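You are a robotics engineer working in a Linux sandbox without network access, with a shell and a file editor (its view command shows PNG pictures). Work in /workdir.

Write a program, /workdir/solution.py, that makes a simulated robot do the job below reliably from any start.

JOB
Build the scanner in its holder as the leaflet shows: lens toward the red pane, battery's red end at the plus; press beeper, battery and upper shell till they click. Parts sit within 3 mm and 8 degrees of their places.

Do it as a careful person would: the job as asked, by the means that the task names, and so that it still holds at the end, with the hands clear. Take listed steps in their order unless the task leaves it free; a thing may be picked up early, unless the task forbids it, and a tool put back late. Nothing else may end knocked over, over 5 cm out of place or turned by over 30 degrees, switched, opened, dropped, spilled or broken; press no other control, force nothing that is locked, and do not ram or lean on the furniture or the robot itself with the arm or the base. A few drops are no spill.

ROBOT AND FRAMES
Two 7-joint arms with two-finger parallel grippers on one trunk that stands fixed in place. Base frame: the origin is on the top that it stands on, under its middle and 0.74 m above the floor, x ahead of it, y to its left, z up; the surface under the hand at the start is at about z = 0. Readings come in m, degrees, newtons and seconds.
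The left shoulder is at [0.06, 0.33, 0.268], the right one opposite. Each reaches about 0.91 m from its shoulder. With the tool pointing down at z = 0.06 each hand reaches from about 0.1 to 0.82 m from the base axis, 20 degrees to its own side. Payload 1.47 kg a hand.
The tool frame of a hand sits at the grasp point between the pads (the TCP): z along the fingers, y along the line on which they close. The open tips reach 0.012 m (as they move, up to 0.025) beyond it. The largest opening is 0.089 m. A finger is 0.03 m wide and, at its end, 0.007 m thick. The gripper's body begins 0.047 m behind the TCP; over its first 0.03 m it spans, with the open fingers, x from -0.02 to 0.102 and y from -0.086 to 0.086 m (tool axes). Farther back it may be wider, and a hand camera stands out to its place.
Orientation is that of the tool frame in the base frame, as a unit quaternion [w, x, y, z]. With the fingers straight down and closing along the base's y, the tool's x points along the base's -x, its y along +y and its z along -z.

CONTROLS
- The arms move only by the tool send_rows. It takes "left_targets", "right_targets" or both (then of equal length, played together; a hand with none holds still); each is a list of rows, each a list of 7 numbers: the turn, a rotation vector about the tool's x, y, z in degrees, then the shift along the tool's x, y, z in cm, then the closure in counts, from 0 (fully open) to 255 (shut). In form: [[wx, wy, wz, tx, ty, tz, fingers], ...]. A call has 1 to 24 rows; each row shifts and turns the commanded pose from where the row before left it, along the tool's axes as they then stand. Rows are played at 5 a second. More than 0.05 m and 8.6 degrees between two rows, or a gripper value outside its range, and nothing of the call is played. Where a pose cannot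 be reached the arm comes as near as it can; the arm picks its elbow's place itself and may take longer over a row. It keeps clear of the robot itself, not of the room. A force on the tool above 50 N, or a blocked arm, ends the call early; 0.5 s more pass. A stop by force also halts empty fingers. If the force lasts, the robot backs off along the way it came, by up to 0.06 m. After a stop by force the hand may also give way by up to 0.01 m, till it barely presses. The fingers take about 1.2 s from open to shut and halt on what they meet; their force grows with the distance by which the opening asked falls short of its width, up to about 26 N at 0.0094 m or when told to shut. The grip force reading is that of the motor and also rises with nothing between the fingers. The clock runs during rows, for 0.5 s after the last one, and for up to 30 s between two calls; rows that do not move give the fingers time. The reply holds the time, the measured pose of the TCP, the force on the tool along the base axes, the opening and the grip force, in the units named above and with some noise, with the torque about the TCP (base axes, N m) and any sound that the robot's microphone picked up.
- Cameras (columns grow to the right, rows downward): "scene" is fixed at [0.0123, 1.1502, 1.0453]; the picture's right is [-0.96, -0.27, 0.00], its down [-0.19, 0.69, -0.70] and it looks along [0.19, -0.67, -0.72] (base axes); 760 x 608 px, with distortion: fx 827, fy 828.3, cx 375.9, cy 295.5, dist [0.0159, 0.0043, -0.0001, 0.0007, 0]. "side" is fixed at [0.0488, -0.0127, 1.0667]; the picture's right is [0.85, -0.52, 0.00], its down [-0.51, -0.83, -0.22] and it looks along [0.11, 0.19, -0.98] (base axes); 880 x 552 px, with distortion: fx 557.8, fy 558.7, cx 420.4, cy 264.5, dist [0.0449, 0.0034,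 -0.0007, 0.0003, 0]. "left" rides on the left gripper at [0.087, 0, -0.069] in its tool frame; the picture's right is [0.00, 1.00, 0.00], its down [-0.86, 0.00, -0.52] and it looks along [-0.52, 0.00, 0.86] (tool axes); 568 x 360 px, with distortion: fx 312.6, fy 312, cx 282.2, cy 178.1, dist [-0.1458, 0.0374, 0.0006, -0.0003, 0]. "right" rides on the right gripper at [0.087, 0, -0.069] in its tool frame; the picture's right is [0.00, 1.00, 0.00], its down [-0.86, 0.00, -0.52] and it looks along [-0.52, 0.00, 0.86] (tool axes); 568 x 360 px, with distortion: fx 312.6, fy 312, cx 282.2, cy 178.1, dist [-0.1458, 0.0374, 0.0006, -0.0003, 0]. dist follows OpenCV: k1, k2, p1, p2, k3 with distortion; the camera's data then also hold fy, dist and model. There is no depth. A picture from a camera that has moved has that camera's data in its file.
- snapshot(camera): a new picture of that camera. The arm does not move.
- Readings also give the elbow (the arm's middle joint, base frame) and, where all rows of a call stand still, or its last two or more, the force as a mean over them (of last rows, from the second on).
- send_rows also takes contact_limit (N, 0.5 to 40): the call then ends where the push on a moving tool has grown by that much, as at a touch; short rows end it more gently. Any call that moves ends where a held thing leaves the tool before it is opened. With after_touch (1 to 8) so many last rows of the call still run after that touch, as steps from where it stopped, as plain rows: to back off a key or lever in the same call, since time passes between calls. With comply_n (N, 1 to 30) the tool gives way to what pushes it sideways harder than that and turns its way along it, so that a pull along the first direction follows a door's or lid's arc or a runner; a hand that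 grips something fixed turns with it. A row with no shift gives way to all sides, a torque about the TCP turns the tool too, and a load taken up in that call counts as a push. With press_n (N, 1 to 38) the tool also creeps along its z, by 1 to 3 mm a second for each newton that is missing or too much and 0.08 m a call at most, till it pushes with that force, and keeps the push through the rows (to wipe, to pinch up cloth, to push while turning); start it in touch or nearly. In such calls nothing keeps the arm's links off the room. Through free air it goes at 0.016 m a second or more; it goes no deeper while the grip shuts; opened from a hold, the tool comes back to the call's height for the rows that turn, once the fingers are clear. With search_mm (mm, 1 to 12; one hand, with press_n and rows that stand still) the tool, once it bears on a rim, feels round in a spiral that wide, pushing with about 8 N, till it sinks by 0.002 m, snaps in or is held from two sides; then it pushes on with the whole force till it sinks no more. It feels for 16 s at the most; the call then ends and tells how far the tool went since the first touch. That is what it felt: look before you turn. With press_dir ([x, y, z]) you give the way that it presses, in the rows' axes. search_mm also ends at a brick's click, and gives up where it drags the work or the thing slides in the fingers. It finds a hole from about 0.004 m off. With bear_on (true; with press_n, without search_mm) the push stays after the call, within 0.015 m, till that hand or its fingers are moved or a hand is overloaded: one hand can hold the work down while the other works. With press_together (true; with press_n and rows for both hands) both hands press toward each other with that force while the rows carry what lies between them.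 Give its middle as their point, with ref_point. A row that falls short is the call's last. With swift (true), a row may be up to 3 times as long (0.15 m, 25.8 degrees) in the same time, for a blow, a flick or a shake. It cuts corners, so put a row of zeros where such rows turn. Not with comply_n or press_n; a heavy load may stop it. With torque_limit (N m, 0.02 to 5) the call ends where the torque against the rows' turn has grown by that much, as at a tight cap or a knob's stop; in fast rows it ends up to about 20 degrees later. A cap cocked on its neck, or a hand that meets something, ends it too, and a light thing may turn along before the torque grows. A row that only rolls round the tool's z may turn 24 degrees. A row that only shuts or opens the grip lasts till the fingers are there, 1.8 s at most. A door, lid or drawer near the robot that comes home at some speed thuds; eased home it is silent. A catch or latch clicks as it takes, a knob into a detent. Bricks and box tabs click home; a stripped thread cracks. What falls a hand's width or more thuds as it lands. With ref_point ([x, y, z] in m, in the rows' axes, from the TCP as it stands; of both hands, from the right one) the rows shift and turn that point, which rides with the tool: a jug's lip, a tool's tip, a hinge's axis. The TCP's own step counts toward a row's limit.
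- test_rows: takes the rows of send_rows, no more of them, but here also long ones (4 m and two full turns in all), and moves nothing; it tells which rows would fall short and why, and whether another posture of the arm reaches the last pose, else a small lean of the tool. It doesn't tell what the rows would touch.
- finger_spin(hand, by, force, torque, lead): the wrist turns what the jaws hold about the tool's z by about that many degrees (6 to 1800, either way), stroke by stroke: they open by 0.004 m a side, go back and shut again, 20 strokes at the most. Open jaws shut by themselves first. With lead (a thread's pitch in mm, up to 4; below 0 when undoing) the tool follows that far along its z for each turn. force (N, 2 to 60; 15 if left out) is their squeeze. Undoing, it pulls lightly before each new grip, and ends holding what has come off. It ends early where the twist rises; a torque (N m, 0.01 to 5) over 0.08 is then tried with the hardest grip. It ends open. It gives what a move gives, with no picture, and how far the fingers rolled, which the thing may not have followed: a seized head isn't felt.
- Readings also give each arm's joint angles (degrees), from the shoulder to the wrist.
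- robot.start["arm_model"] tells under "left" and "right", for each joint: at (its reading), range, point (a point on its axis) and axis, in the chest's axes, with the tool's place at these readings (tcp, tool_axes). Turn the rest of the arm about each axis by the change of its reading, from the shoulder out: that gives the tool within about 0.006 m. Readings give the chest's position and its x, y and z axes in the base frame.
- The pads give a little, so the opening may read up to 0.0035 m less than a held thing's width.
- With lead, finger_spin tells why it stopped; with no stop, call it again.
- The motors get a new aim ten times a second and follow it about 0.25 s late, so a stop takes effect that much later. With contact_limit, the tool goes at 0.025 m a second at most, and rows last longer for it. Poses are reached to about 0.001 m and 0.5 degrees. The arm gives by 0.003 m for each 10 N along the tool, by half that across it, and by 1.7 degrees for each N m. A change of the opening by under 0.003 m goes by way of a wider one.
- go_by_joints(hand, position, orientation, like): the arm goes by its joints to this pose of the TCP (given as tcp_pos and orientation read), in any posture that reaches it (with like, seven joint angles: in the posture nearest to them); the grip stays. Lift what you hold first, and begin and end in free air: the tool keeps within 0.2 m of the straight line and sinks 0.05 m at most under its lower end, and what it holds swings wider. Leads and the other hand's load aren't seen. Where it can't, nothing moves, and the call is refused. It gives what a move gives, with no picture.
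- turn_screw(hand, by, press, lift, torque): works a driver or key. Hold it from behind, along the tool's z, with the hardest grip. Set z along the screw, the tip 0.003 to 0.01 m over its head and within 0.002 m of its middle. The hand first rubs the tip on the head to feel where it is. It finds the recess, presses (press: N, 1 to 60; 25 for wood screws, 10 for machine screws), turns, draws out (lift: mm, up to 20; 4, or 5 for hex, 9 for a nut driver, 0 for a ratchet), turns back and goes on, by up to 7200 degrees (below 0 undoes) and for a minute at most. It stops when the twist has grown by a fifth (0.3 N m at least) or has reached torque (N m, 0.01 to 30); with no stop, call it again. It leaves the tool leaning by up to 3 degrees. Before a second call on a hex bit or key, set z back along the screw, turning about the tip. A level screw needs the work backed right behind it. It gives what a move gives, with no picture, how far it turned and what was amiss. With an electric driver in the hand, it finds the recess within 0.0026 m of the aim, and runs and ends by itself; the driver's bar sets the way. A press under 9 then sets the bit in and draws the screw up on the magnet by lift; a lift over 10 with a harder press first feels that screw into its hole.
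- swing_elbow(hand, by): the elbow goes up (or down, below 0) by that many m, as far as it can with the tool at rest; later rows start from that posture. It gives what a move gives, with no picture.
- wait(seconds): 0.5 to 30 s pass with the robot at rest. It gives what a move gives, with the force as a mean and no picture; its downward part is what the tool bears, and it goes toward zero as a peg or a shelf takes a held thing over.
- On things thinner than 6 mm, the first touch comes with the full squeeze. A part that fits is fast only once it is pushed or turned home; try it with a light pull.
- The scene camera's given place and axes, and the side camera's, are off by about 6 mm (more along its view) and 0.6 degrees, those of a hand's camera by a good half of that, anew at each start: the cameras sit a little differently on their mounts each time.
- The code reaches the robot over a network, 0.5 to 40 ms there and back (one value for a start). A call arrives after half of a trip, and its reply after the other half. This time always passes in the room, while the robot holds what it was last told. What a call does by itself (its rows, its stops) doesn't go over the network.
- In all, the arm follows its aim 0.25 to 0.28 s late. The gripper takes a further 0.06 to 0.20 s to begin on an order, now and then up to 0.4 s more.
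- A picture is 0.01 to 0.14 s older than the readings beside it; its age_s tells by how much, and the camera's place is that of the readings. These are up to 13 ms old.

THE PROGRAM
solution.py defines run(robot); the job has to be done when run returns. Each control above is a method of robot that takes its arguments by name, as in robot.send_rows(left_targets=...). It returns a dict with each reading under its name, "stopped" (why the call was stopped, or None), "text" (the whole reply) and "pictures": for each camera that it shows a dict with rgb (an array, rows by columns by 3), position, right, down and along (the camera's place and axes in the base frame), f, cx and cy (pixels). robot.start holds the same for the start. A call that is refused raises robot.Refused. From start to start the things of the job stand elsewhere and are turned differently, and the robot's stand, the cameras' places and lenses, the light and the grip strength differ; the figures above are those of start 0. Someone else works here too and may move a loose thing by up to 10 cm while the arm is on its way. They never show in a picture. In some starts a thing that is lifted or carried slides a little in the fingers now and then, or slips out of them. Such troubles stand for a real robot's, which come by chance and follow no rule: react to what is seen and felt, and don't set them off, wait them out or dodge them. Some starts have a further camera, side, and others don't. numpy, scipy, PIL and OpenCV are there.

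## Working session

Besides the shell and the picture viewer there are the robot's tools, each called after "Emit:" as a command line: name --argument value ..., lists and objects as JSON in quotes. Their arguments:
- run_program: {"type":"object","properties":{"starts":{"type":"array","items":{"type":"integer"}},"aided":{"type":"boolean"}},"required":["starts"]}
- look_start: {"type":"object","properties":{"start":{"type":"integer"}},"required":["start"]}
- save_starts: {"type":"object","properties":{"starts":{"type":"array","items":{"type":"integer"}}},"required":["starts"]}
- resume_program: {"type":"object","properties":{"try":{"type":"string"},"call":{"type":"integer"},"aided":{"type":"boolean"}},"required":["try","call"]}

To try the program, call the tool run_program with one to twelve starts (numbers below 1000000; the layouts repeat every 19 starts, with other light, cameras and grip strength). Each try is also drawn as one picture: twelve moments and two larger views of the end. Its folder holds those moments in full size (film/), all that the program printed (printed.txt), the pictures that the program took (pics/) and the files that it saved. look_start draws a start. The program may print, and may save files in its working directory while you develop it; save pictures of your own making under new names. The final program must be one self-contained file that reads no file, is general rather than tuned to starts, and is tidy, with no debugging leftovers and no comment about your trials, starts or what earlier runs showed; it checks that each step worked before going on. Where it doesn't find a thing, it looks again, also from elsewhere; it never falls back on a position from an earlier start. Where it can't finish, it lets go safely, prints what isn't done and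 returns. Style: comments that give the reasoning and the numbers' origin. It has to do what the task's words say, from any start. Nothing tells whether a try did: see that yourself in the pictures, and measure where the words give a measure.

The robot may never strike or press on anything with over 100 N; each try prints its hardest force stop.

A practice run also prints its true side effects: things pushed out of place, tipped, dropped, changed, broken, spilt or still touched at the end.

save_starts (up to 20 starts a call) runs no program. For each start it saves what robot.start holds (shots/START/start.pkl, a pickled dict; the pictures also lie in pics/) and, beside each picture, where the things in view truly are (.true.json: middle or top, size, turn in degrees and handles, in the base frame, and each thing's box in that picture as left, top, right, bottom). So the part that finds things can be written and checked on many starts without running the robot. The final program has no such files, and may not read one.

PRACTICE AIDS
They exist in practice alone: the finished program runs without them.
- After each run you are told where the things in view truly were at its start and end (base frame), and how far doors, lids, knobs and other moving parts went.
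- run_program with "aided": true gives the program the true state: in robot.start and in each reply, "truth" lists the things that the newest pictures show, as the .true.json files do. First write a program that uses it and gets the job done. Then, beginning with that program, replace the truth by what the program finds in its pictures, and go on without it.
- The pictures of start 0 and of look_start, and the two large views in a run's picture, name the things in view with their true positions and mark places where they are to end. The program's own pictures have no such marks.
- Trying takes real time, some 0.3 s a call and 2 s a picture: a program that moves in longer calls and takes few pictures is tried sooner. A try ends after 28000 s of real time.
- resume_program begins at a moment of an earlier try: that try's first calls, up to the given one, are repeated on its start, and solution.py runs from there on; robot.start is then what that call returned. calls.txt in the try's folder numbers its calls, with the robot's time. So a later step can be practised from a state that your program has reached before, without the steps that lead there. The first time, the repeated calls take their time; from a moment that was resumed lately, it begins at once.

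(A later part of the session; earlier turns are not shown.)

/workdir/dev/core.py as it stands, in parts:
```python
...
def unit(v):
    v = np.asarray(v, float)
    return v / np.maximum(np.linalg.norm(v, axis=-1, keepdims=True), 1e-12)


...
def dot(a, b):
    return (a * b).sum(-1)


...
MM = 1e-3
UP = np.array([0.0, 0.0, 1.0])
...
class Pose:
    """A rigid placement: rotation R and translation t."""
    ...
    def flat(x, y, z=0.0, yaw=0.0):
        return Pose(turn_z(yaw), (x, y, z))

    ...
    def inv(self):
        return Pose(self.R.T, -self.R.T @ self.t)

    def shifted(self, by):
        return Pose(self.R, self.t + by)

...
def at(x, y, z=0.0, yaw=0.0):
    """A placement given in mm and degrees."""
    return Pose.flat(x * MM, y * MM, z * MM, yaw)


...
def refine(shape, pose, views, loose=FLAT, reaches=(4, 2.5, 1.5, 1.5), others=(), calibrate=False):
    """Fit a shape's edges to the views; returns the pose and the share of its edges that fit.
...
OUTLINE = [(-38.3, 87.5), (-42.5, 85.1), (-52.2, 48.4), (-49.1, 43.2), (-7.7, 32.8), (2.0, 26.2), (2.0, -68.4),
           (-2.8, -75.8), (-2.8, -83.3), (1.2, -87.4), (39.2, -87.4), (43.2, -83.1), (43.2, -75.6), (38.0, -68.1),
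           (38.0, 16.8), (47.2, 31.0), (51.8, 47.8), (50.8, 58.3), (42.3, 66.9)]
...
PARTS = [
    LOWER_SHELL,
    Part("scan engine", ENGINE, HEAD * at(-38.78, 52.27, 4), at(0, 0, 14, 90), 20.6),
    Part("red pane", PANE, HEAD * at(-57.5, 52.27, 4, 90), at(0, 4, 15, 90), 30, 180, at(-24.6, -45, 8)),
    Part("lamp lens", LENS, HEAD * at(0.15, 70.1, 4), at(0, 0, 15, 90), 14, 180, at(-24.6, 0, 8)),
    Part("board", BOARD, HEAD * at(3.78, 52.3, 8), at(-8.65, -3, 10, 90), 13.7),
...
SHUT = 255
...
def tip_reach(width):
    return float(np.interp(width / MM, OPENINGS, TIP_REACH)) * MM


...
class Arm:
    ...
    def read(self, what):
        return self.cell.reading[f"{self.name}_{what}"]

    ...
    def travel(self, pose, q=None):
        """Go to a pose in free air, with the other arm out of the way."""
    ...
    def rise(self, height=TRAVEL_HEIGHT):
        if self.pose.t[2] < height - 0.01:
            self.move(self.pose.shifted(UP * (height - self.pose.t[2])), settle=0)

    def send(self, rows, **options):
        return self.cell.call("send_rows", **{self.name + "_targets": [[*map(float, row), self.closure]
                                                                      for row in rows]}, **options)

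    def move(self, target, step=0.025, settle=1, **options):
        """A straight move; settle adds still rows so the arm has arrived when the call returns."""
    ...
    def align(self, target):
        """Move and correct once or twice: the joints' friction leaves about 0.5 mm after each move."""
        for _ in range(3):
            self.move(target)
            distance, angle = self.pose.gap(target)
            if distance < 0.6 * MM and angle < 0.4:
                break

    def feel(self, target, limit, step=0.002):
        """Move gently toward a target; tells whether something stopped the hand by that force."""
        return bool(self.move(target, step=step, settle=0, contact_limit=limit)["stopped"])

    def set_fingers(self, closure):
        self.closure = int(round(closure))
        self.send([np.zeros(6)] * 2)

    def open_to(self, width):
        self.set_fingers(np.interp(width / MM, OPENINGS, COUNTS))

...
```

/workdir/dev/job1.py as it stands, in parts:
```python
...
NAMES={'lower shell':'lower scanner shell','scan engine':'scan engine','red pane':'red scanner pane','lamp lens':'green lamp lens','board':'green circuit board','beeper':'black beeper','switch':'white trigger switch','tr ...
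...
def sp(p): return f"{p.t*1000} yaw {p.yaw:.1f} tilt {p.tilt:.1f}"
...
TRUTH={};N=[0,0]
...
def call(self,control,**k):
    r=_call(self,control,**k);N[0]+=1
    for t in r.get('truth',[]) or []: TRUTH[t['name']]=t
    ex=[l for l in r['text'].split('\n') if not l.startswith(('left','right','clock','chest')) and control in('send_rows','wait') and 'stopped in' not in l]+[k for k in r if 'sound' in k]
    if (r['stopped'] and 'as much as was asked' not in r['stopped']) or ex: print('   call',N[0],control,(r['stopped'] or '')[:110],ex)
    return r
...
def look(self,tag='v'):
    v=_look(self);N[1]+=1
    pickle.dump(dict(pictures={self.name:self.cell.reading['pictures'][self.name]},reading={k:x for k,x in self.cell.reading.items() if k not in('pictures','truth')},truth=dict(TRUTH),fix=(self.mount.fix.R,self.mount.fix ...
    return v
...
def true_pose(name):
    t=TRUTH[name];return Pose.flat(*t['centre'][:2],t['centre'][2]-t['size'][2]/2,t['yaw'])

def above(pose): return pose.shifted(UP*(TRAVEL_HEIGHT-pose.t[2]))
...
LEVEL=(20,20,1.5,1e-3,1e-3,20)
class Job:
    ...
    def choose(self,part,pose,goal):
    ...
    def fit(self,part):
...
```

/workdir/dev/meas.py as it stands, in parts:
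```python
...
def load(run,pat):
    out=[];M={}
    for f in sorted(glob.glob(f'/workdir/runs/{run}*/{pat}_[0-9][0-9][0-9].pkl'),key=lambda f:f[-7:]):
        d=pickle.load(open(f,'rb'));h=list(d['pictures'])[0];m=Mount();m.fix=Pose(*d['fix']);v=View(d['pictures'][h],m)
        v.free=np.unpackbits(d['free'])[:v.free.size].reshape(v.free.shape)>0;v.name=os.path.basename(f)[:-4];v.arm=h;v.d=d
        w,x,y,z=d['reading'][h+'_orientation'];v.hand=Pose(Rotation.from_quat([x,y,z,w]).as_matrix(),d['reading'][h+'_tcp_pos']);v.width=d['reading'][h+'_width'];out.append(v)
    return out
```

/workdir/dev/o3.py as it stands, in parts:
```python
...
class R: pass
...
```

```bash
cd /workdir; cat runs/015_start6/printed.txt | tail -70; cat runs/011_start6/printed.txt
```

```text
===== contact plate call 268 clock 338.5
right 1.6 [ 58.68  16.12  -8.67 113.48  14.07  58.64  45.  ] [66.13 30.92  4.3  91.79 10.31 61.84 65.  ]
first [342.77  69.52   7.06] yaw -91.8 tilt 0.0 0.79 truth [343.   69.    8.5] yaw -93.0 tilt 0.0
second [342.94  69.42   7.57] yaw -91.8 tilt 0.0 0.62
down False [-0.39  0.12 -1.28]
width 0.0242 28.2 [-0.1, 0.4, 1.2]
off [-0.26 -0.    1.26]
in hand [ 0.66 -1.72  0.41] yaw -0.3 tilt 1.8 0.9 0.0242
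in hand [ 0.51 -1.26  0.83] yaw 0.4 tilt 3.2 0.84 0.0242
shell [305.86 250.59  13.02] yaw -89.4 tilt 0.0 0.85
aligned [ 0.21  0.27 15.24]
in True [ 0.21  1.27 -0.26] [0.2, -0.7, 0.9] 0.0242
opened 0.028 [0.7, 0.4, 0.0]
seated [-0.17 -0.71 -0.38] yaw 1.0 tilt 2.4 0.78
TRUE {'name': 'charging contact plate', 'centre': [0.223, 0.23, 0.029], 'size': [0.024, 0.004, 0.023], 'yaw': -90.0, 'tilt': 0, 'foot_top_z': [0.017, 0.04]} want [223.85 229.72  17.02] yaw -89.4 tilt 0.0
left 1.6 [-92.39 -40.08   9.48 168.58   7.8   51.38 -95.  ] [ 25.27 -36.14  -2.7  166.68  -2.09  49.45  25.  ]
[306.29 250.44  13.02] yaw -89.8 tilt 0.0
[306.33 250.24  13.02] yaw -89.9 tilt 0.0
[306.59 250.28  13.02] yaw -89.9 tilt 0.0
shell [306.19 250.29  12.3 ] yaw -89.9 tilt 0.0 0.8193752088088068
second [ 96.82 592.17  -0.28] yaw -94.8 tilt 0.0 0.76
PROBE 0 0 0 from [-0.49 -0.42 13.67] yaw 0.0 tilt 0.3
    3 True [ 0.01  0.5  11.61] yaw 0.0 tilt 0.1 [-0.4, 0.3, 0.4] [-0.01, -0.01, 0.03]
    10 True [-0.59 -0.06 10.49] yaw 0.0 tilt 0.2 [-0.5, 0.5, 2.3] [0.05, 0.07, 0.01]
PROBE 0.8 0 0 from [ 1.15  0.39 13.65] yaw 0.0 tilt 0.3
    3 True [ 1.19  1.27 11.35] yaw 0.0 tilt 0.4 [0.0, -0.2, 1.2] [0.08, -0.08, -0.02]
    10 True [ 1.59  0.13 10.47] yaw 0.1 tilt 0.4 [0.9, 0.9, 2.5] [0.08, -0.14, 0.06]
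PROBE 1.6 0 0 from [ 1.55  0.05 13.17] yaw 0.0 tilt 0.3
    3 True [ 1.71  0.97 10.47] yaw 0.1 tilt 0.5 [0.5, -0.2, 1.3] [0.09, -0.08, 0.03]
    10 True [ 1.83  1.05 10.35] yaw 0.1 tilt 0.2 [0.6, 0.4, 1.5] [0.08, -0.09, 0.01]
PROBE -0.8 0 0 from [-1.05 -0.38 13.39] yaw -0.1 tilt 0.3
    3 True [-0.65  0.8  10.95] yaw -0.1 tilt 0.2 [0.3, -0.9, 0.8] [-0.01, -0.05, -0.05]
    10 False [-0.33 -0.81  1.87] yaw -0.1 tilt 0.5 [-0.8, -1.8, -0.7] [-0.06, 0.02, 0.05]
PROBE -1.6 0 0 from [-1.25 -0.32 13.11] yaw -0.1 tilt 0.2
    3 True [-1.75  0.6  12.05] yaw -0.1 tilt 0.5 [0.9, -0.5, 1.7] [-0.02, 0.14, 0.01]
    10 True [-1.77  0.4  10.53] yaw 0.1 tilt 0.3 [-0.8, 0.1, 1.2] [-0.02, 0.15, -0.02]
PROBE 0 0.8 0 from [ 0.01  0.86 13.73] yaw 0.4 tilt 0.3
    3 True [ 0.21  1.24 10.59] yaw 0.4 tilt 0.1 [-0.2, 0.2, 1.3] [0.01, 0.13, 0.02]
    10 True [ 0.31  1.61 10.35] yaw -0.2 tilt 0.1 [0.0, 0.2, 0.2] [-0.04, 0.05, -0.03]
PROBE 0 1.6 0 from [ 0.21  1.37 13.97] yaw 0.4 tilt 0.0
    3 True [ 0.01  1.61 10.75] yaw 0.4 tilt 0.1 [-0.7, 0.6, -0.4] [-0.02, 0.05, 0.03]
    10 True [ 0.31  2.75 10.43] yaw -0.2 tilt 0.2 [0.7, -0.5, 1.2] [0.02, 0.06, -0.02]
PROBE 0 -0.8 0 from [ 0.37 -0.28 13.01] yaw 0.0 tilt 0.2
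    3 True [ 0.63 -0.23 10.39] yaw 0.0 tilt 0.3 [0.2, 0.4, 0.8] [0.01, -0.01, -0.01]
    10 True [ 0.51 -0.38 10.35] yaw 0.0 tilt 0.3 [0.1, 0.5, 1.2] [0.02, -0.04, 0.01]
PROBE 0 -1.6 0 from [-0.44 -2.18 12.51] yaw 0.0 tilt 0.2
    3 True [ 0.11 -1.96 11.49] yaw 0.1 tilt 0.4 [-0.5, -0.4, 0.9] [-0.02, -0.12, 0.02]
    10 True [-0.29 -1.38 10.45] yaw -0.1 tilt 0.4 [0.9, -0.5, 2.0] [-0.03, -0.15, -0.06]
PROBE 0 0 0.7 from [-0.07  0.36 13.55] yaw 0.4 tilt 0.4
    3 True [ 0.27  0.27 10.83] yaw 0.5 tilt 0.3 [0.0, -0.2, 1.3] [0.02, 0.13, 0.03]
    10 True [ 0.45  0.83 10.23] yaw 0.7 tilt 0.2 [-0.7, -0.1, 0.5] [0.02, 0.06, -0.01]
PROBE 0 0 -0.7 from [ 0.21 -0.21 12.91] yaw -0.8 tilt 0.3
    3 True [ 0.69  1.13 10.97] yaw -0.8 tilt 0.3 [-0.6, 0.1, 1.0] [0.06, -0.1, 0.02]
    10 True [ 0.27  0.46 10.19] yaw -0.6 tilt 0.1 [0.7, -0.3, 0.4] [0.0, -0.1, -0.01]
PROBE 0.8 0.8 0 from [ 0.95  1.29 13.65] yaw -0.1 tilt 0.2
    3 True [ 0.93  1.75 10.45] yaw 0.1 tilt 0.2 [-0.1, -0.8, 2.2] [0.02, 0.13, 0.0]
    10 True [ 0.99  1.47 10.15] yaw 0.0 tilt 0.4 [0.3, -0.4, -0.2] [0.0, 0.02, 0.03]
PROBE 0.8 -0.8 0 from [ 1.19 -1.03 13.25] yaw 0.0 tilt 0.3
    3 True [ 1.47  0.39 10.67] yaw 0.2 tilt 0.4 [0.7, 0.8, -0.3] [0.04, -0.09, 0.04]
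    10 True [ 1.09  0.07 10.05] yaw 0.2 tilt 0.2 [0.2, -0.4, 0.2] [0.04, -0.05, 0.02]
PROBE -0.8 0.8 0 from [-0.83  0.88 13.13] yaw -0.2 tilt 0.1
    3 True [-0.43  1.26  9.99] yaw -0.2 tilt 0.3 [0.1, -0.5, 2.0] [-0.04, 0.17, -0.01]
    10 True [-1.03  1.1   9.97] yaw 0.0 tilt 0.0 [-0.3, 0.1, 0.6] [-0.01, 0.1, 0.04]
PROBE -0.8 -0.8 0 from [-1.11 -0.7  13.79] yaw -0.1 tilt 0.1
    3 True [-0.71  0.2   5.09] yaw -0.1 tilt 0.1 [-1.1, 0.1, -0.2] [0.04, -0.05, 0.0]
    10 False [-1.01  0.24  4.88] yaw 0.0 tilt 0.6 [-0.7, 0.5, 7.0] [0.16, -0.1, 0.02]
PROBE 0 0 0 from [ 0.49 -0.3  13.09] yaw -0.1 tilt 0.1
    3 True [ 0.79 -0.01 10.19] yaw -0.1 tilt 0.1 [0.3, 0.2, 0.8] [0.0, -0.05, -0.01]
    10 True [ 0.65  0.09 10.25] yaw 0.4 tilt 0.3 [0.3, -0.4, 1.8] [0.01, -0.06, -0.01]
{'lower scanner shell': {'name': 'lower scanner shell', 'centre': [0.306, 0.25, 0.023], 'size': [0.104, 0.175, 0.022], 'yaw': -90.0, 'tilt': 0, 'foot_top_z': [0.012, 0.034]}, 'red scanner pane': {'name': 'red scanner pane', 'centre': [0.371, 0.292, 0.029], 'size': [0.03, 0.004, 0.023], 'yaw': -15.0, 'tilt': 0, 'foot_top_z': [0.017, 0.04]}, 'green lamp lens': {'name': 'green lamp lens', 'centre': [0.373, 0.233, 0.029], 'size': [0.014, 0.004, 0.023], 'yaw': -105.0, 'tilt': 5, 'foot_top_z': [0.017, 0.04]}, 'charging contact plate': {'name': 'charging contact plate', 'centre': [0.223, 0.23, 0.029], 'size': [0.024, 0.004, 0.023], 'yaw': -90.0, 'tilt': 0, 'foot_top_z': [0.017, 0.04]}, 'scan engine': {'name': 'scan engine', 'centre': [0.366, 0.274, 0.028], 'size': [0.021, 0.022, 0.022], 'yaw': -105.0, 'tilt': 0, 'foot_top_z': [0.017, 0.039]}, 'green circuit board': {'name': 'green circuit board', 'centre': [0.355, 0.233, 0.03], 'size': [0.051, 0.025, 0.017], 'yaw': -105.0, 'tilt': 0, 'foot_top_z': [0.021, 0.038]},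 'white trigger switch': {'name': 'white trigger switch', 'centre': [0.318, 0.231, 0.028], 'size': [0.009, 0.014, 0.021], 'yaw': -90.0, 'tilt': 0, 'foot_top_z': [0.017, 0.038]}, 'orange trigger': {'name': 'orange trigger', 'centre': [0.318, 0.25, 0.028], 'size': [0.017, 0.022, 0.022], 'yaw': -90.0, 'tilt': 1, 'foot_top_z': [0.017, 0.039]}, 'black beeper': {'name': 'black beeper', 'centre': [0.35, 0.225, 0.03], 'size': [0.011, 0.011, 0.016], 'yaw': 166.0, 'tilt': 0, 'foot_top_z': [0.023, 0.038]}, 'blue battery': {'name': 'blue battery', 'centre': [0.269, 0.231, 0.029], 'size': [0.018, 0.065, 0.018], 'yaw': -91.0, 'tilt': 20, 'foot_top_z': [0.017, 0.041]}, 'upper scanner shell': {'name': 'upper scanner shell', 'centre': [0.305, 0.25, 0.059], 'size': [0.104, 0.175, 0.017], 'yaw': -89.0, 'tilt': 1, 'foot_top_z': [0.049, 0.069]}, 'small parts rack': {'name': 'small parts rack', 'centre': [0.297, 0.046, 0.008], 'size': [0.11, 0.14, 0.016], 'yaw': -92.0, 'tilt': 0, 'foot_top_z': [0.0, 0.016]}, 'leaflet': {'name': 'leaflet', 'centre': [0.61, 0.295, 0.133], 'size': [0.42, 0.193, 0.265], 'yaw': -92.0, 'tilt': 0, 'foot_top_z': [0.0, 0.265]}}
holder [304.37 250.86  -0.  ] yaw -90.4 tilt 0.0 0.9663105414171183
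calibrated right [305.82 250.11  -0.04] yaw -89.8 tilt 0.0 0.92 mount [0.7  2.99 0.68] [-0.12 -0.1  -0.12]
    [-0.04 -0.14  0.25]
    [-0.09  0.07 -0.24]
    [ 0.03 -0.02 -0.22]
    [ 0.   -0.02 -0.01]
    [-0.07  0.06  0.46]
skip 0
calibrated left [305.87 250.03   0.01] yaw -90.1 tilt 0.0 0.94 mount [1.62 0.41 0.98] [ 0.26 -0.12 -0.1 ]
    [-0.04  0.01  0.08]
    [ 0.14 -0.03  0.03]
    [-0.16 -0.04  0.01]
    [ 0.04  0.   -0.08]
===== lower shell call 37 clock 51.3
left 1.1 [-32.05 -13.37  12.32 149.25   4.08  43.9  135.  ] [ 32.3  -40.59  -9.06 168.88  -7.51  51.6   30.  ]
first [362.4  440.27   0.67] yaw 68.2 tilt 0.0 0.82 truth [362. 441.   0.] yaw 68.0 tilt 0.0
second [362.25 440.41   1.01] yaw 68.1 tilt 0.0 0.84
down False [ 0.11 -0.06  0.34]
width 0.0361 27.8 [-0.5, -0.6, 0.0]
off [-0.14  0.   -0.25]
in hand [-0.41 -0.04 -0.32] yaw 0.2 tilt 0.4 0.87 0.0361
in hand [-0.42  0.01 -0.38] yaw 0.2 tilt 0.4 0.87 0.0361
shell [305.87 250.03  12.01] yaw -90.1 tilt 0.0 0.0
aligned [ 0.2  -0.47 14.78]
   call 53 send_rows stopped in row 12 (left hand): the force on the tool changed by as much as was asked; the commanded pose now l []
in True [-0.2  -0.47  1.08] [-0.2, 0.5, 0.7] 0.0361
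   call 54 send_rows stopped in row 8 (left hand): the force on the tool changed by as much as was asked; the commanded pose now li []
again True [-0.1  -0.37  1.08] [-0.2, 0.3, 1.6] 0.0361
opened 0.0402 [0.8, 0.8, 0.9]
placed [306.49 250.06  12.8 ] yaw -89.8 tilt 0.0 0.8592472719030071
TRUE {'name': 'lower scanner shell', 'centre': [0.306, 0.25, 0.023], 'size': [0.104, 0.175, 0.022], 'yaw': -90.0, 'tilt': 0, 'foot_top_z': [0.012, 0.034]} want [306.49 250.06  12.8 ] yaw -89.8 tilt 0.0
===== scan engine call 58 clock 75.3
left 0.5 [ 82.28 -24.1   -2.51 158.67  -1.44  45.43 -35.  ] [  9.18 -21.93   1.17 156.99   0.62  44.94  -5.  ]
first [114.15  31.79  -1.3 ] yaw 153.9 tilt 0.0 0.87 truth [113.  32.   0.] yaw 154.0 tilt 0.0
second [113.84  31.79  -0.58] yaw 154.3 tilt 0.0 0.82
down False [-0.34 -0.19 -0.09]
width 0.0206 27.8 [0.7, -0.1, 0.2]
off [0.39 0.   0.29]
in hand [-0.37 -1.31 -0.67] yaw 0.6 tilt 1.1 0.9 0.0206
in hand [-0.34 -0.86  0.07] yaw 0.6 tilt 2.0 0.86 0.0206
shell [306.33 249.97  12.86] yaw -89.8 tilt 0.0 0.79
aligned [ 0.26  0.28 14.46]
   call 79 send_rows stopped in row 13 (left hand): the force on the tool changed by as much as was asked; the commanded pose now l []
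in True [ 0.56  0.38 -0.54] [0.4, 0.0, 1.2] 0.0206
opened 0.024 [0.0, 1.3, -0.1]
seated [-0.58  0.22 -0.58] yaw 0.2 tilt 0.7 0.91
TRUE {'name': 'scan engine', 'centre': [0.367, 0.274, 0.028], 'size': [0.021, 0.022, 0.022], 'yaw': -105.0, 'tilt': 0, 'foot_top_z': [0.017, 0.039]} want [366.77 274.12  16.87] yaw -104.8 tilt 0.0
===== red pane call 83 clock 101.5
left 0.1 [  53.44  -18.92   -0.71  154.53   -0.33   44.4  -130.  ] [   2.83  -21.41    3.49  156.55    1.81   44.85 -100.  ]
first [252.48  71.16   9.23] yaw -92.5 tilt 0.0 0.77 truth [253.   71.    8.5] yaw -93.0 tilt 0.0
second [252.67  71.33   8.63] yaw -92.9 tilt 0.0 0.66
down False [ 0.44 -0.23 -1.11]
width 0.0301 28.3 [-0.5, -1.1, 0.2]
off [-0.4  -0.    1.13]
in hand [ 0.42  1.97 -1.97] yaw 0.9 tilt 0.6 0.78 0.0301
in hand [ 0.52  2.54 -2.64] yaw 0.4 tilt 1.2 0.81 0.0301
shell [306.74 249.8   12.77] yaw -89.9 tilt 0.0 0.83
aligned [ 0.54  0.9  15.38]
   call 101 send_rows stopped in row 13 (left hand): the force on the tool changed by as much as was asked; the commanded pose now l []
in True [-0.16 -0.8   1.08] [0.6, 0.2, 1.6] 0.0301
   call 102 send_rows stopped in row 8 (left hand): the force on the tool changed by as much as was asked; the commanded pose now li []
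again True [-0.16 -0.5   1.08] [-1.9, 0.7, 1.0] 0.0301
opened 0.0341 [0.3, 0.3, 0.6]
seated [ 0.91 -0.06 -1.59] yaw 0.7 tilt 2.6 0.86
TRUE {'name': 'red scanner pane', 'centre': [0.372, 0.292, 0.029], 'size': [0.03, 0.004, 0.023], 'yaw': -14.0, 'tilt': 0, 'foot_top_z': [0.017, 0.04]} want [372.03 291.95  16.77] yaw -14.9 tilt 0.0
===== lamp lens call 106 clock 127.8
left 0.2 [ 49.08 -13.18  -1.47 149.38  -0.48  43.81  45.  ] [ 10.33 -18.21   7.21 153.79   3.22  44.34   0.  ]
first [298.3   69.28   7.36] yaw -92.2 tilt 0.0 0.85 truth [298.   69.    8.5] yaw -93.0 tilt 0.0
second [298.29  69.18   7.41] yaw -92.5 tilt 0.0 0.74
down False [ 0.91  0.22 -0.54]
width 0.014 27.6 [0.0, 0.5, 0.6]
off [ 0.95 -0.    0.64]
in hand [-0.21 -1.14  0.4 ] yaw -0.2 tilt 2.4 0.93 0.014
in hand [ 0.   -1.65 -0.55] yaw 0.3 tilt 1.9 0.8 0.014
shell [305.83 250.01  12.66] yaw -90.4 tilt 0.0 0.75
aligned [ 0.5  -0.2  14.85]
   call 125 send_rows stopped in row 13 (left hand): the force on the tool changed by as much as was asked; the commanded pose now l []
in True [ 1.1  -0.3  -0.45] [0.0, -0.3, 1.7] 0.014
opened 0.0182 [-0.2, -0.2, -0.8]
seated [ 0.05 -0.02  0.17] yaw 0.4 tilt 0.6 0.98
TRUE {'name': 'green lamp lens', 'centre': [0.373, 0.231, 0.029], 'size': [0.014, 0.004, 0.023], 'yaw': -105.0, 'tilt': 0, 'foot_top_z': [0.017, 0.04]} want [373.37 231.25  16.66] yaw -105.4 tilt 0.0
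===== board call 129 clock 153.2
right 0.3 [  42.85   22.14   -3.99  105.58    1.9    52.34 -105.  ] [59.35 39.71  4.77 77.7  -3.43 62.72 80.  ]
first [491.64  28.62  -1.07] yaw 53.6 tilt 0.0 0.81 truth [491.   29.    0.5] yaw 53.0 tilt 0.0
second [491.73  28.79  -1.09] yaw 53.7 tilt 0.0 0.79
down False [-0.52 -0.64 -0.33]
width 0.014 28.0 [0.2, -0.1, 0.9]
off [-0.08 -0.    0.35]
in hand [0.1  0.95 2.6 ] yaw -0.3 tilt 2.4 0.67 0.014
in hand [0.12 0.49 2.13] yaw -0.0 tilt 1.9 0.77 0.014
shell [305.66 250.37  12.79] yaw -90.3 tilt 0.0 0.71
aligned [-0.11  0.15 15.04]
in False [ 0.39  0.85 -0.96] [-0.6, -2.1, 4.9] 0.014
opened 0.0166 [-0.2, 0.0, 0.8]
seated [-1.34  0.41 -0.91] yaw 0.7 tilt 0.5 0.87
TRUE {'name': 'green circuit board', 'centre': [0.356, 0.234, 0.03], 'size': [0.051, 0.025, 0.017], 'yaw': -105.0, 'tilt': 0, 'foot_top_z': [0.021, 0.038]} want [355.1  232.89  20.79] yaw -105.3 tilt 0.0
===== beeper call 152 clock 184.0
right 0.1 [  46.66  -10.09   -2.08  146.35   -0.53   43.73 -120.  ] [ 63.34  34.52  -1.44  86.13   0.95  59.35 -10.  ]
first [316.94 -68.91  -0.95] yaw -12.0 tilt 0.0 0.89 truth [316. -69.   0.] yaw -102.0 tilt 0.0
second [317.31 -68.8   -1.49] yaw -12.0 tilt 0.0 0.81
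down False [ 0.33  0.25 -0.84]
width 0.0109 27.9 [0.3, 0.6, 0.7]
off [-0.09  0.    0.9 ]
in hand [ 3.18  0.34 -2.23] yaw 0.1 tilt 2.7 0.84 0.0109
in hand [ 2.28  0.48 -1.89] yaw -0.3 tilt 1.7 0.77 0.0109
shell [305.93 250.29  12.38] yaw -89.9 tilt 0.0 0.73
aligned [ 0.33  0.1  15.51]
   call 171 send_rows  ['heard: snap']
in False [-0.07 -0.5  -1.09] [-1.3, -2.3, 5.5] 0.0109
opened 0.0146 [-0.4, 0.5, 0.4]
seated [-0.29  0.14 -1.72] yaw 0.1 tilt 1.0 0.83
TRUE {'name': 'black beeper', 'centre': [0.351, 0.226, 0.03], 'size': [0.011, 0.011, 0.016], 'yaw': 166.0, 'tilt': 0, 'foot_top_z': [0.023, 0.038]} want [351.28 225.04  21.98] yaw -104.9 tilt 0.0
   call 178 send_rows stopped in row 13 (right hand): the force on the tool changed by as much as was asked; the commanded pose now  []
press 4 True [0.32 0.42 0.02] [-1.4, -0.5, 1.2]
   call 179 send_rows stopped in row 12 (right hand): the force on the tool changed by as much as was asked; the commanded pose now  []
press 15 True [ 0.22  0.82 -0.18] [0.4, -0.6, 1.0]
press 25 False [ 0.32  1.52 -0.68] [-4.0, -6.3, 18.8]
   call 181 send_rows stopped in row 3 (right hand): the held thing left the tool; the commanded pose is now the measured one []
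TRUE {'name': 'black beeper', 'centre': [0.351, 0.223, 0.03], 'size': [0.011, 0.011, 0.016], 'yaw': 166.0, 'tilt': 0, 'foot_top_z': [0.023, 0.038]}
===== switch call 183 clock 226.5
left 0.4 [  69.54   15.62    3.73  115.08   -1.32   49.35 -120.  ] [ 19.07 -29.67   1.92 162.65   1.3   47.01  20.  ]
first [ 213.13 -164.5    -0.71] yaw 76.0 tilt 0.0 0.81 truth [ 213.  -164.     0.5] yaw 76.0 tilt 0.0
second [ 213.28 -164.25   -0.89] yaw 75.9 tilt 0.0 0.77
down False [0.43 0.22 0.04]
width 0.009 27.8 [-1.1, 0.6, 0.7]
off [-0.48  0.   -0.14]
in hand [-0.   -2.21 -2.26] yaw -0.0 tilt 1.0 0.95 0.009
in hand [-0.   -1.51 -1.23] yaw 0.4 tilt 1.3 0.95 0.009
shell [305.95 249.57  12.97] yaw -90.1 tilt 0.0 0.77
aligned [-0.69 -0.84 15.53]
in False [-0.39  0.06 -1.17] [-1.8, -0.3, 5.4] 0.009
opened 0.0129 [0.3, -0.2, 0.9]
seated [-0.87  0.24 -1.61] yaw -0.4 tilt 1.5 0.98
TRUE {'name': 'white trigger switch', 'centre': [0.319, 0.23, 0.028], 'size': [0.009, 0.014, 0.021], 'yaw': -90.0, 'tilt': 0, 'foot_top_z': [0.017, 0.038]} want [318.48 229.55  16.97] yaw -90.1 tilt 0.0
===== trigger call 210 clock 262.3
left 0.1 [ 47.49  14.52   5.49 116.67  -1.82  48.89  20.  ] [ 13.89 -32.22   3.36 164.3    2.41  47.91 -75.  ]
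first [370.35 -75.96  -1.69] yaw -33.2 tilt 0.0 0.95 truth [370. -76.   0.] yaw -34.0 tilt 0.0
second [370.54 -75.96  -0.84] yaw -32.9 tilt 0.0 0.9
down False [-0.06  0.87  0.85]
width 0.0219 27.9 [0.4, 0.0, 1.7]
off [ 0.54  0.   -0.76]
in hand [-1.99  0.45 -1.42] yaw -0.3 tilt 0.6 0.9 0.0219
in hand [-1.82  0.4  -0.82] yaw -0.0 tilt 2.4 0.92 0.0219
shell [306.12 249.64  12.99] yaw -90.0 tilt 0.0 0.82
aligned [ 0.42 -0.64 15.47]
   call 231 send_rows stopped in row 7 (left hand): the force on the tool changed by as much as was asked; the commanded pose now li []
in True [ 0.52 -1.24 11.17] [0.4, 0.4, 0.9] 0.0219
   call 232 send_rows stopped in row 8 (left hand): the force on the tool changed by as much as was asked; the commanded pose now li []
again True [ 1.72 -0.74 11.07] [-0.2, 0.3, 0.9] 0.0219
   call 233 send_rows stopped in row 2 (left hand): it sank and bears again, or is held from two sides; the commanded pose is now th ['the left tool went since the first touch: [-0.0029, 0.0018, -0.0119]']
search [-1.28  0.86 -1.03] clock: 292.9
left_tcp_pos: [0.3174, 0.2515, 0.056]
left_orientation: [0.007, 0.709, -0.705, 0.002]
left_wrist_force: [-0.5, 0.5, 0.4]
left_mean force: [-0.04, 0.17, 6.49]
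left_torque: [0.01, 0.04, -0.01]
left_width: 0.0219
left_finger_force: 28.0
left_joint angles: [15.4, -18.5, 1.5, 168.8, 2.5, 29.8, -75.1]
left_elbow: [0.0163, 0.3384, 0.5646]
right_tcp_pos: [0.2607, -0.5297, 0.2506]
right_orient
opened 0.0245 [0.2, -0.3, -0.3]
seated [ 1.28 -0.83  1.19] yaw 0.2 tilt 3.3 0.83
TRUE {'name': 'orange trigger', 'centre': [0.318, 0.25, 0.028], 'size': [0.017, 0.022, 0.022], 'yaw': -91.0, 'tilt': 1, 'foot_top_z': [0.017, 0.039]} want [318.68 249.19  16.99] yaw -90.0 tilt 0.0
===== battery call 237 clock 295.4
right 0.7 [102.22  -1.52 -46.35 136.58  -1.57  44.47  60.  ] [68.51 30.15  1.23 93.15 -0.74 56.7  70.  ]
first [295.47  16.22   7.13] yaw -92.7 tilt 0.0 0.79 truth [295.  16.   8.] yaw -93.0 tilt 0.0
second [295.5   16.01   7.61] yaw -92.7 tilt 0.0 0.74
down False [-0.6  -0.41  0.76]
width 0.0179 27.5 [0.1, -0.2, -0.4]
off [-1.33 -0.   -0.55]
in hand [ 0.7  -0.57  0.67] yaw 0.5 tilt 0.7 0.62 0.0179
in hand [0.3  1.91 3.17] yaw -0.1 tilt 1.9 0.64 0.0179
shell [306.56 250.49  13.23] yaw -90.3 tilt 0.0 0.6
aligned [-0.02  0.23 14.89]
   call 254 send_rows stopped in row 10 (right hand): the force on the tool changed by as much as was asked; the commanded pose now  []
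in True [-0.22  0.53  4.89] [-0.5, -0.1, -0.4] 0.0179
   call 255 send_rows stopped in row 11 (right hand): the force on the tool changed by as much as was asked; the commanded pose now  []
again True [-0.02  0.53  3.89] [-0.8, -0.4, 0.7] 0.0179
opened 0.0224 [0.3, -0.5, 0.2]
seated [-1.06  1.71  6.38] yaw 0.2 tilt 1.5 0.84
TRUE {'name': 'blue battery', 'centre': [0.269, 0.231, 0.033], 'size': [0.018, 0.065, 0.018], 'yaw': -90.0, 'tilt': 9, 'foot_top_z': [0.023, 0.044]} want [269.24 230.66  19.83] yaw -90.3 tilt 0.0
   call 262 send_rows stopped in row 10 (right hand): the force on the tool changed by as much as was asked; the commanded pose now  []
press 4 True [ 0.56 -0.26  3.67] [0.3, -0.4, -0.3]
   call 263 send_rows stopped in row 15 (right hand): the force on the tool changed by as much as was asked; the commanded pose now  ['heard: snap']
press 15 True [ 0.66  0.94 -0.43] [0.2, -0.1, 1.5]
press 25 False [ 0.36  1.64 -0.63] [-0.6, -3.4, 17.4]
TRUE {'name': 'blue battery', 'centre': [0.269, 0.23, 0.029], 'size': [0.018, 0.065, 0.018], 'yaw': -90.0, 'tilt': 19, 'foot_top_z': [0.017, 0.041]}
===== contact plate call 267 clock 337.4
Traceback (most recent call last):
  File "solution.py", line 933, in run
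    for part in todo: job.fit(part)
                      ~~~~~~~^^^^^^
  File "solution.py", line 871, in fit
    cost,arm,h,pose,q1,q2=self.choose(part,pose,goal);print(arm.name,round(cost,1),q1,q2)
                          ~~~~~~~~~~~^^^^^^^^^^^^^^^^
  File "solution.py", line 864, in choose
    if not options: raise Failed('no grasp')
                    ^^^^^^^^^^^^^^^^^^^^^^^^
<run_path>.Failed: no grasp
```

```bash
cd /workdir; ls runs/003_start1/*.png | sed 's/_[0-9]*.png//' | sort | uniq -c; ls runs/002_start0/pics | head; python3 -c "
import cv2
print(cv2.imread('runs/002_start0/all.png').shape)"
```

```text
      7 runs/003_start1/batt
      3 runs/003_start1/beeper
      8 runs/003_start1/board
      1 runs/003_start1/film.png
     13 runs/003_start1/holder
     21 runs/003_start1/lower
      6 runs/003_start1/lowertop
      7 runs/003_start1/rack
      7 runs/003_start1/switch
      5 runs/003_start1/trigger
      9 runs/003_start1/upper
000_left.json
000_left.png
000_right.json
000_right.png
000_scene.json
000_scene.png
000_side.json
000_side.png
004_right.json
004_right.png
(360, 568, 3)
```

View /workdir/runs/002_start0/all.png

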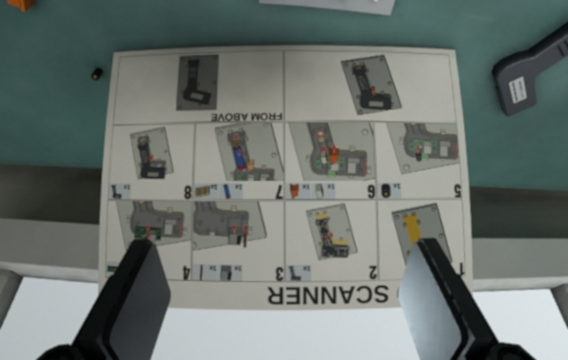

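```bash
cd /workdir/dev; cat > x4.py <<'E'

def run(robot):
    S=pickle.load(open('/workdir/runs/011_start6/state267.pk','rb'));first=pickle.load(open(f'/workdir/shots/6/start.pkl','rb'));first['arm_model']=S['model']
    robot.start=first;job=Job(robot);job.cell.call('wait',seconds=0.5);TRUTH.update(S['truth']);N[0]=268
    job.holder=Pose(*S['holder']);job.shell=Pose(*S['shell']);job.cell.leaflet=Pose(*S['leaf'])
    for a,f,r,c in zip(job.arms,S['fix'],S['rest'],S['closure']): a.mount.fix=Pose(*f);a.rest=r;a.closure=c
    job.built=PARTS[1:9];job.fit(PARTS[9]);self=job;part=PARTS[10];L,R=job.arms
    pose=true_pose(NAMES[part.name]);self.shell=Pose.flat(.30619,.25029,.0123,-89.9);goal=self.shell*at(0,0,15.8)
    cost,arm,h,pose,q1,q2=self.choose(part,pose,goal);print(arm.name,round(cost,1),q1,q2)
    arm.closure=100
    arm.travel(above(pose*h),q1)
    arm.move(above(pose*h)*Pose(t=(-0.04,0,0.02)));v1=arm.look(part.name)
    arm.move((pose*h).shifted(UP*0.03));v2=arm.look(part.name)
    pose,s=refine(part.shape,pose,[v1,v2],LEVEL,(3,2,1.5,1.5));print('second',sp(pose),round(s,2))
    arm.align((pose*h).shifted(UP*0.016));hit=arm.feel(pose*h,5,0.003);arm.set_fingers(SHUT)
    off=(h.inv().t-(arm.pose.inv()*pose).t)*(1,0,1);held=h.inv().shifted(-off)
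    arm.travel(above(goal*h),q2);rng=np.random.default_rng(0)
    rel=lambda:goal.inv()*arm.pose*held
    def nudge(t,k):
        p=arm.pose;w=Rotation.from_matrix(p.R.T@t.R).as_rotvec(degrees=True)*k;s=p.R.T@((t.t-p.t)*(k,k,1))*100
        n=max(2,int(np.ceil(np.linalg.norm(s)/.8)));arm.send([np.r_[w,s]/n]*n+[np.zeros(6)])
    V=np.array(OUTLINE)*MM;E=np.roll(V,-1,0)-V
    def outward(p):
        s=np.clip(dot(p-V,E)/dot(E,E),0,1);d=np.linalg.norm(V+s[:,None]*E-p,axis=1);k=d.argmin();return unit([E[k,1],-E[k,0]]),d[k]
    for trial,aim in enumerate([(0,0,0),(1.5,1.2,0.4),(-1.8,-1.5,-0.5),(0,0,0)]):
        aim=np.array(aim,float);level=.0113
        nudge((goal*at(aim[0],aim[1],20,aim[2]))*held.inv(),1)
        r=job.cell.call('wait',seconds=0.5);T0=np.array(arm.read('torque'));print('TRIAL',trial,T0,arm.read('mean force'))
        for k in range(25):
            t=goal*at(aim[0],aim[1],0,aim[2])*held.inv()
            nudge(t.shifted(UP*(level+.004)),1);nudge(t.shifted(UP*(level+.002)),.5);a=rel()
            hit=arm.feel(arm.pose.shifted(UP*(0.0015-rel().t[2])),5,0.0015);b=rel()
            if b.t[2]<.0035: print('  in',k,aim,sp(a),'|',sp(b),hit,arm.read('wrist_force'));break
            arm.send([np.r_[0,0,0,0,0,.1]]*2+[np.zeros(6)]*3);F=goal.R.T@arm.read('mean force');T=goal.R.T@(arm.read('torque')-T0);c=rel()
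            tcp=goal.inv()(arm.pose.t);dz=c.t[2]-tcp[2]
            p=tcp[:2]+np.array([-T[1]+dz*F[0],T[0]+dz*F[1]])/max(F[2],1);n,d=outward(p)
            print('  ',k,aim,sp(a),'|',b.t*1000,c.t*1000,F,'at',p*1000,n,round(d*1000))
            level=b.t[2];lever=(p[0]*n[1]-p[1]*n[0])/.06;g=np.r_[n,lever];step=0.7*g/(g@g)
            meas=np.r_[b.t[:2]*1000,b.yaw]
            aim=0.5*aim+0.5*meas+step*(1,1,np.degrees(1/60))+rng.normal(size=3)*(.15,.15,.05)
        else: print('  not in')
        if trial<3: arm.move(arm.pose.shifted(UP*.018),step=.004);arm.look('out');print([(n[:12],t['centre'],t['tilt']) for n,t in TRUTH.items() if 'pane' in n or 'lens' in n or 'contact' in n or 'lower' in n or 'orange' in n])
    if rel().t[2]<.0035:
        for lim in (10,20,30):
            hit=arm.feel(arm.pose.shifted(-UP*.012),lim,0.001);print('press',lim,hit,sp(rel()),arm.read('wrist_force'),arm.width)
        arm.look('lid');print(TRUTH[NAMES[part.name]])
        arm.open_to(.044);arm.move(arm.pose.shifted(UP*.06));arm.look('lid');print(TRUTH[NAMES[part.name]])
        for x,y in [(18,15),(-25,60),(28,48),(20,-62)]:
            tip=Pose(arm.pose.R,goal(np.array([x,y,17])*MM))*Pose(t=(0,0,-tip_reach(0)))
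            arm.closure=250;arm.move(tip.shifted(UP*0.02),settle=4);arm.move(tip.shifted(UP*0.008))
            for lim in (4,15,30):
                hit=arm.feel(tip.shifted(-UP*0.014),lim,0.001);print('press',x,y,lim,hit,(arm.pose.t-tip.t)*1000,arm.read('wrist_force'))
            arm.move(tip.shifted(UP*0.02))
        arm.rise();arm.look('lid')
    print(TRUTH)
E
cat core.py job1.py x4.py > ../solution.py
```

```text
(no output)
```

Emit:
resume_program --try "011_start6" --call 267 --aided true

```text
start 6: the program ran to its end; ended at 929 s after 452 calls; force stops 0; side effects: shell upper is still touched; picture: runs/017_start6/film.png
truly, at the start (base frame, m): lower scanner shell middle [0.362, 0.441, 0.011], turned 68.0 degrees; red scanner pane middle [0.253, 0.071, 0.02], turned -93.0 degrees; green lamp lens middle [0.298, 0.069, 0.02], turned -93.0 degrees; charging contact plate middle [0.343, 0.067, 0.02], turned -93.0 degrees; scan engine middle [0.113, 0.032, 0.011], turned 154.0 degrees; green circuit board middle [0.491, 0.029, 0.009], turned 53.0 degrees; white trigger switch middle [0.213, -0.164, 0.011], turned 76.0 degrees; orange trigger middle [0.37, -0.076, 0.011], turned -34.0 degrees; black beeper middle [0.316, -0.069, 0.008], turned -102.0 degrees; blue battery middle [0.295, 0.015, 0.017], turned -93.0 degrees; upper scanner shell middle [0.097, 0.592, 0.009], turned -95.0 degrees; small parts rack middle [0.297, 0.044, 0.008], turned -93.0 degrees; leaflet middle [0.61, 0.295, 0.133], turned -92.0 degrees
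truly, at the end (base frame, m): lower scanner shell middle [0.305, 0.251, 0.023], turned -90.0 degrees; charging contact plate middle [0.224, 0.232, 0.03], turned -89.0 degrees; green circuit board middle [0.354, 0.233, 0.03], turned -105.0 degrees; white trigger switch middle [0.318, 0.23, 0.028], turned -90.0 degrees; orange trigger middle [0.318, 0.251, 0.028], turned -90.0 degrees; blue battery middle [0.268, 0.231, 0.029], turned -91.0 degrees; upper scanner shell middle [0.306, 0.259, 0.043], turned -91.0 degrees; small parts rack middle [0.297, 0.046, 0.008], turned -92.0 degrees; leaflet middle [0.61, 0.295, 0.133], turned -92.0 degrees
18
   23 [-8.26 -0.08 -1.37] [-8.74 -0.74  8.16] yaw -1.8 tilt 0.4 | [-7.62 -0.24  4.88] [-7.82 -0.08  4.6 ] [ 3.37 -1.82  4.85] at [ 5.41 -1.43] [-1. -0.] 3
   24 [-8.79 -0.08 -1.45] [-9.18 -0.18  7.04] yaw -1.4 tilt 0.0 | [-8.8  -0.2   6.58] [-8.5   0.24  6.06] [ 3.31 -0.45  2.46] at [ 23.78 -98.57] [ 0. -1.] 11
  not in
{'lower scanner shell': {'name': 'lower scanner shell', 'centre': [0.305, 0.251, 0.023], 'size': [0.104, 0.175, 0.022], 'yaw': -90.0, 'tilt': 0, 'foot_top_z': [0.012, 0.034]}, 'red scanner pane': {'name': 'red scanner pane', 'centre': [0.371, 0.293, 0.029], 'size': [0.03, 0.004, 0.023], 'yaw': -15.0, 'tilt': 0, 'foot_top_z': [0.017, 0.04]}, 'green lamp lens': {'name': 'green lamp lens', 'centre': [0.373, 0.233, 0.029], 'size': [0.014, 0.004, 0.023], 'yaw': -105.0, 'tilt': 6, 'foot_top_z': [0.017, 0.04]}, 'charging contact plate': {'name': 'charging contact plate', 'centre': [0.224, 0.232, 0.03], 'size': [0.024, 0.004, 0.023], 'yaw': -89.0, 'tilt': 12, 'foot_top_z': [0.017, 0.044]}, 'scan engine': {'name': 'scan engine', 'centre': [0.366, 0.274, 0.028], 'size': [0.021, 0.022, 0.022], 'yaw': -105.0, 'tilt': 0,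 'foot_top_z': [0.017, 0.039]}, 'green circuit board': {'name': 'green circuit board', 'centre': [0.354, 0.233, 0.03], 'size': [0.051, 0.025, 0.017], 'yaw': -105.0, 'tilt': 0, 'foot_top_z': [0.021, 0.038]}, 'white trigger switch': {'name': 'white trigger switch', 'centre': [0.318, 0.23, 0.028], 'size': [0.009, 0.014, 0.021], 'yaw': -90.0, 'tilt': 0, 'foot_top_z': [0.017, 0.038]}, 'orange trigger': {'name': 'orange trigger', 'centre': [0.318, 0.251, 0.028], 'size': [0.017, 0.022, 0.022], 'yaw': -90.0, 'tilt': 4, 'foot_top_z': [0.016, 0.039]}, 'black beeper': {'name': 'black beeper', 'centre': [0.35, 0.225, 0.03], 'size': [0.011, 0.011, 0.016], 'yaw': 165.0, 'tilt': 0, 'foot_top_z': [0.023, 0.038]}, 'blue battery': {'name': 'blue battery', 'centre': [0.268, 0.231, 0.029], 'size': [0.018, 0.065, 0.018], 'yaw': -91.0, 'tilt': 27, 'foot_top_z': [0.017, 0.041]}, 'upper scanner shell': {'name': 'upper scanner shell', 'centre': [0.306, 0.259, 0.043], 'size': [0.104, 0.175, 0.017], 'yaw': -91.0, 'tilt': 0, 'foot_top_z': [0.034, 0.052]}, 'small parts rack': {'name': 'small parts rack', 'centre': [0.297, 0.046, 0.008], 'size': [0.11, 0.14, 0.016], 'yaw': -92.0, 'tilt': 0, 'foot_top_z': [0.0, 0.016]}, 'leaflet': {'name': 'leaflet', 'centre': [0.61, 0.295, 0.133], 'size': [0.42, 0.193, 0.265], 'yaw': -92.0, 'tilt': 0, 'foot_top_z': [0.0, 0.265]}}
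```

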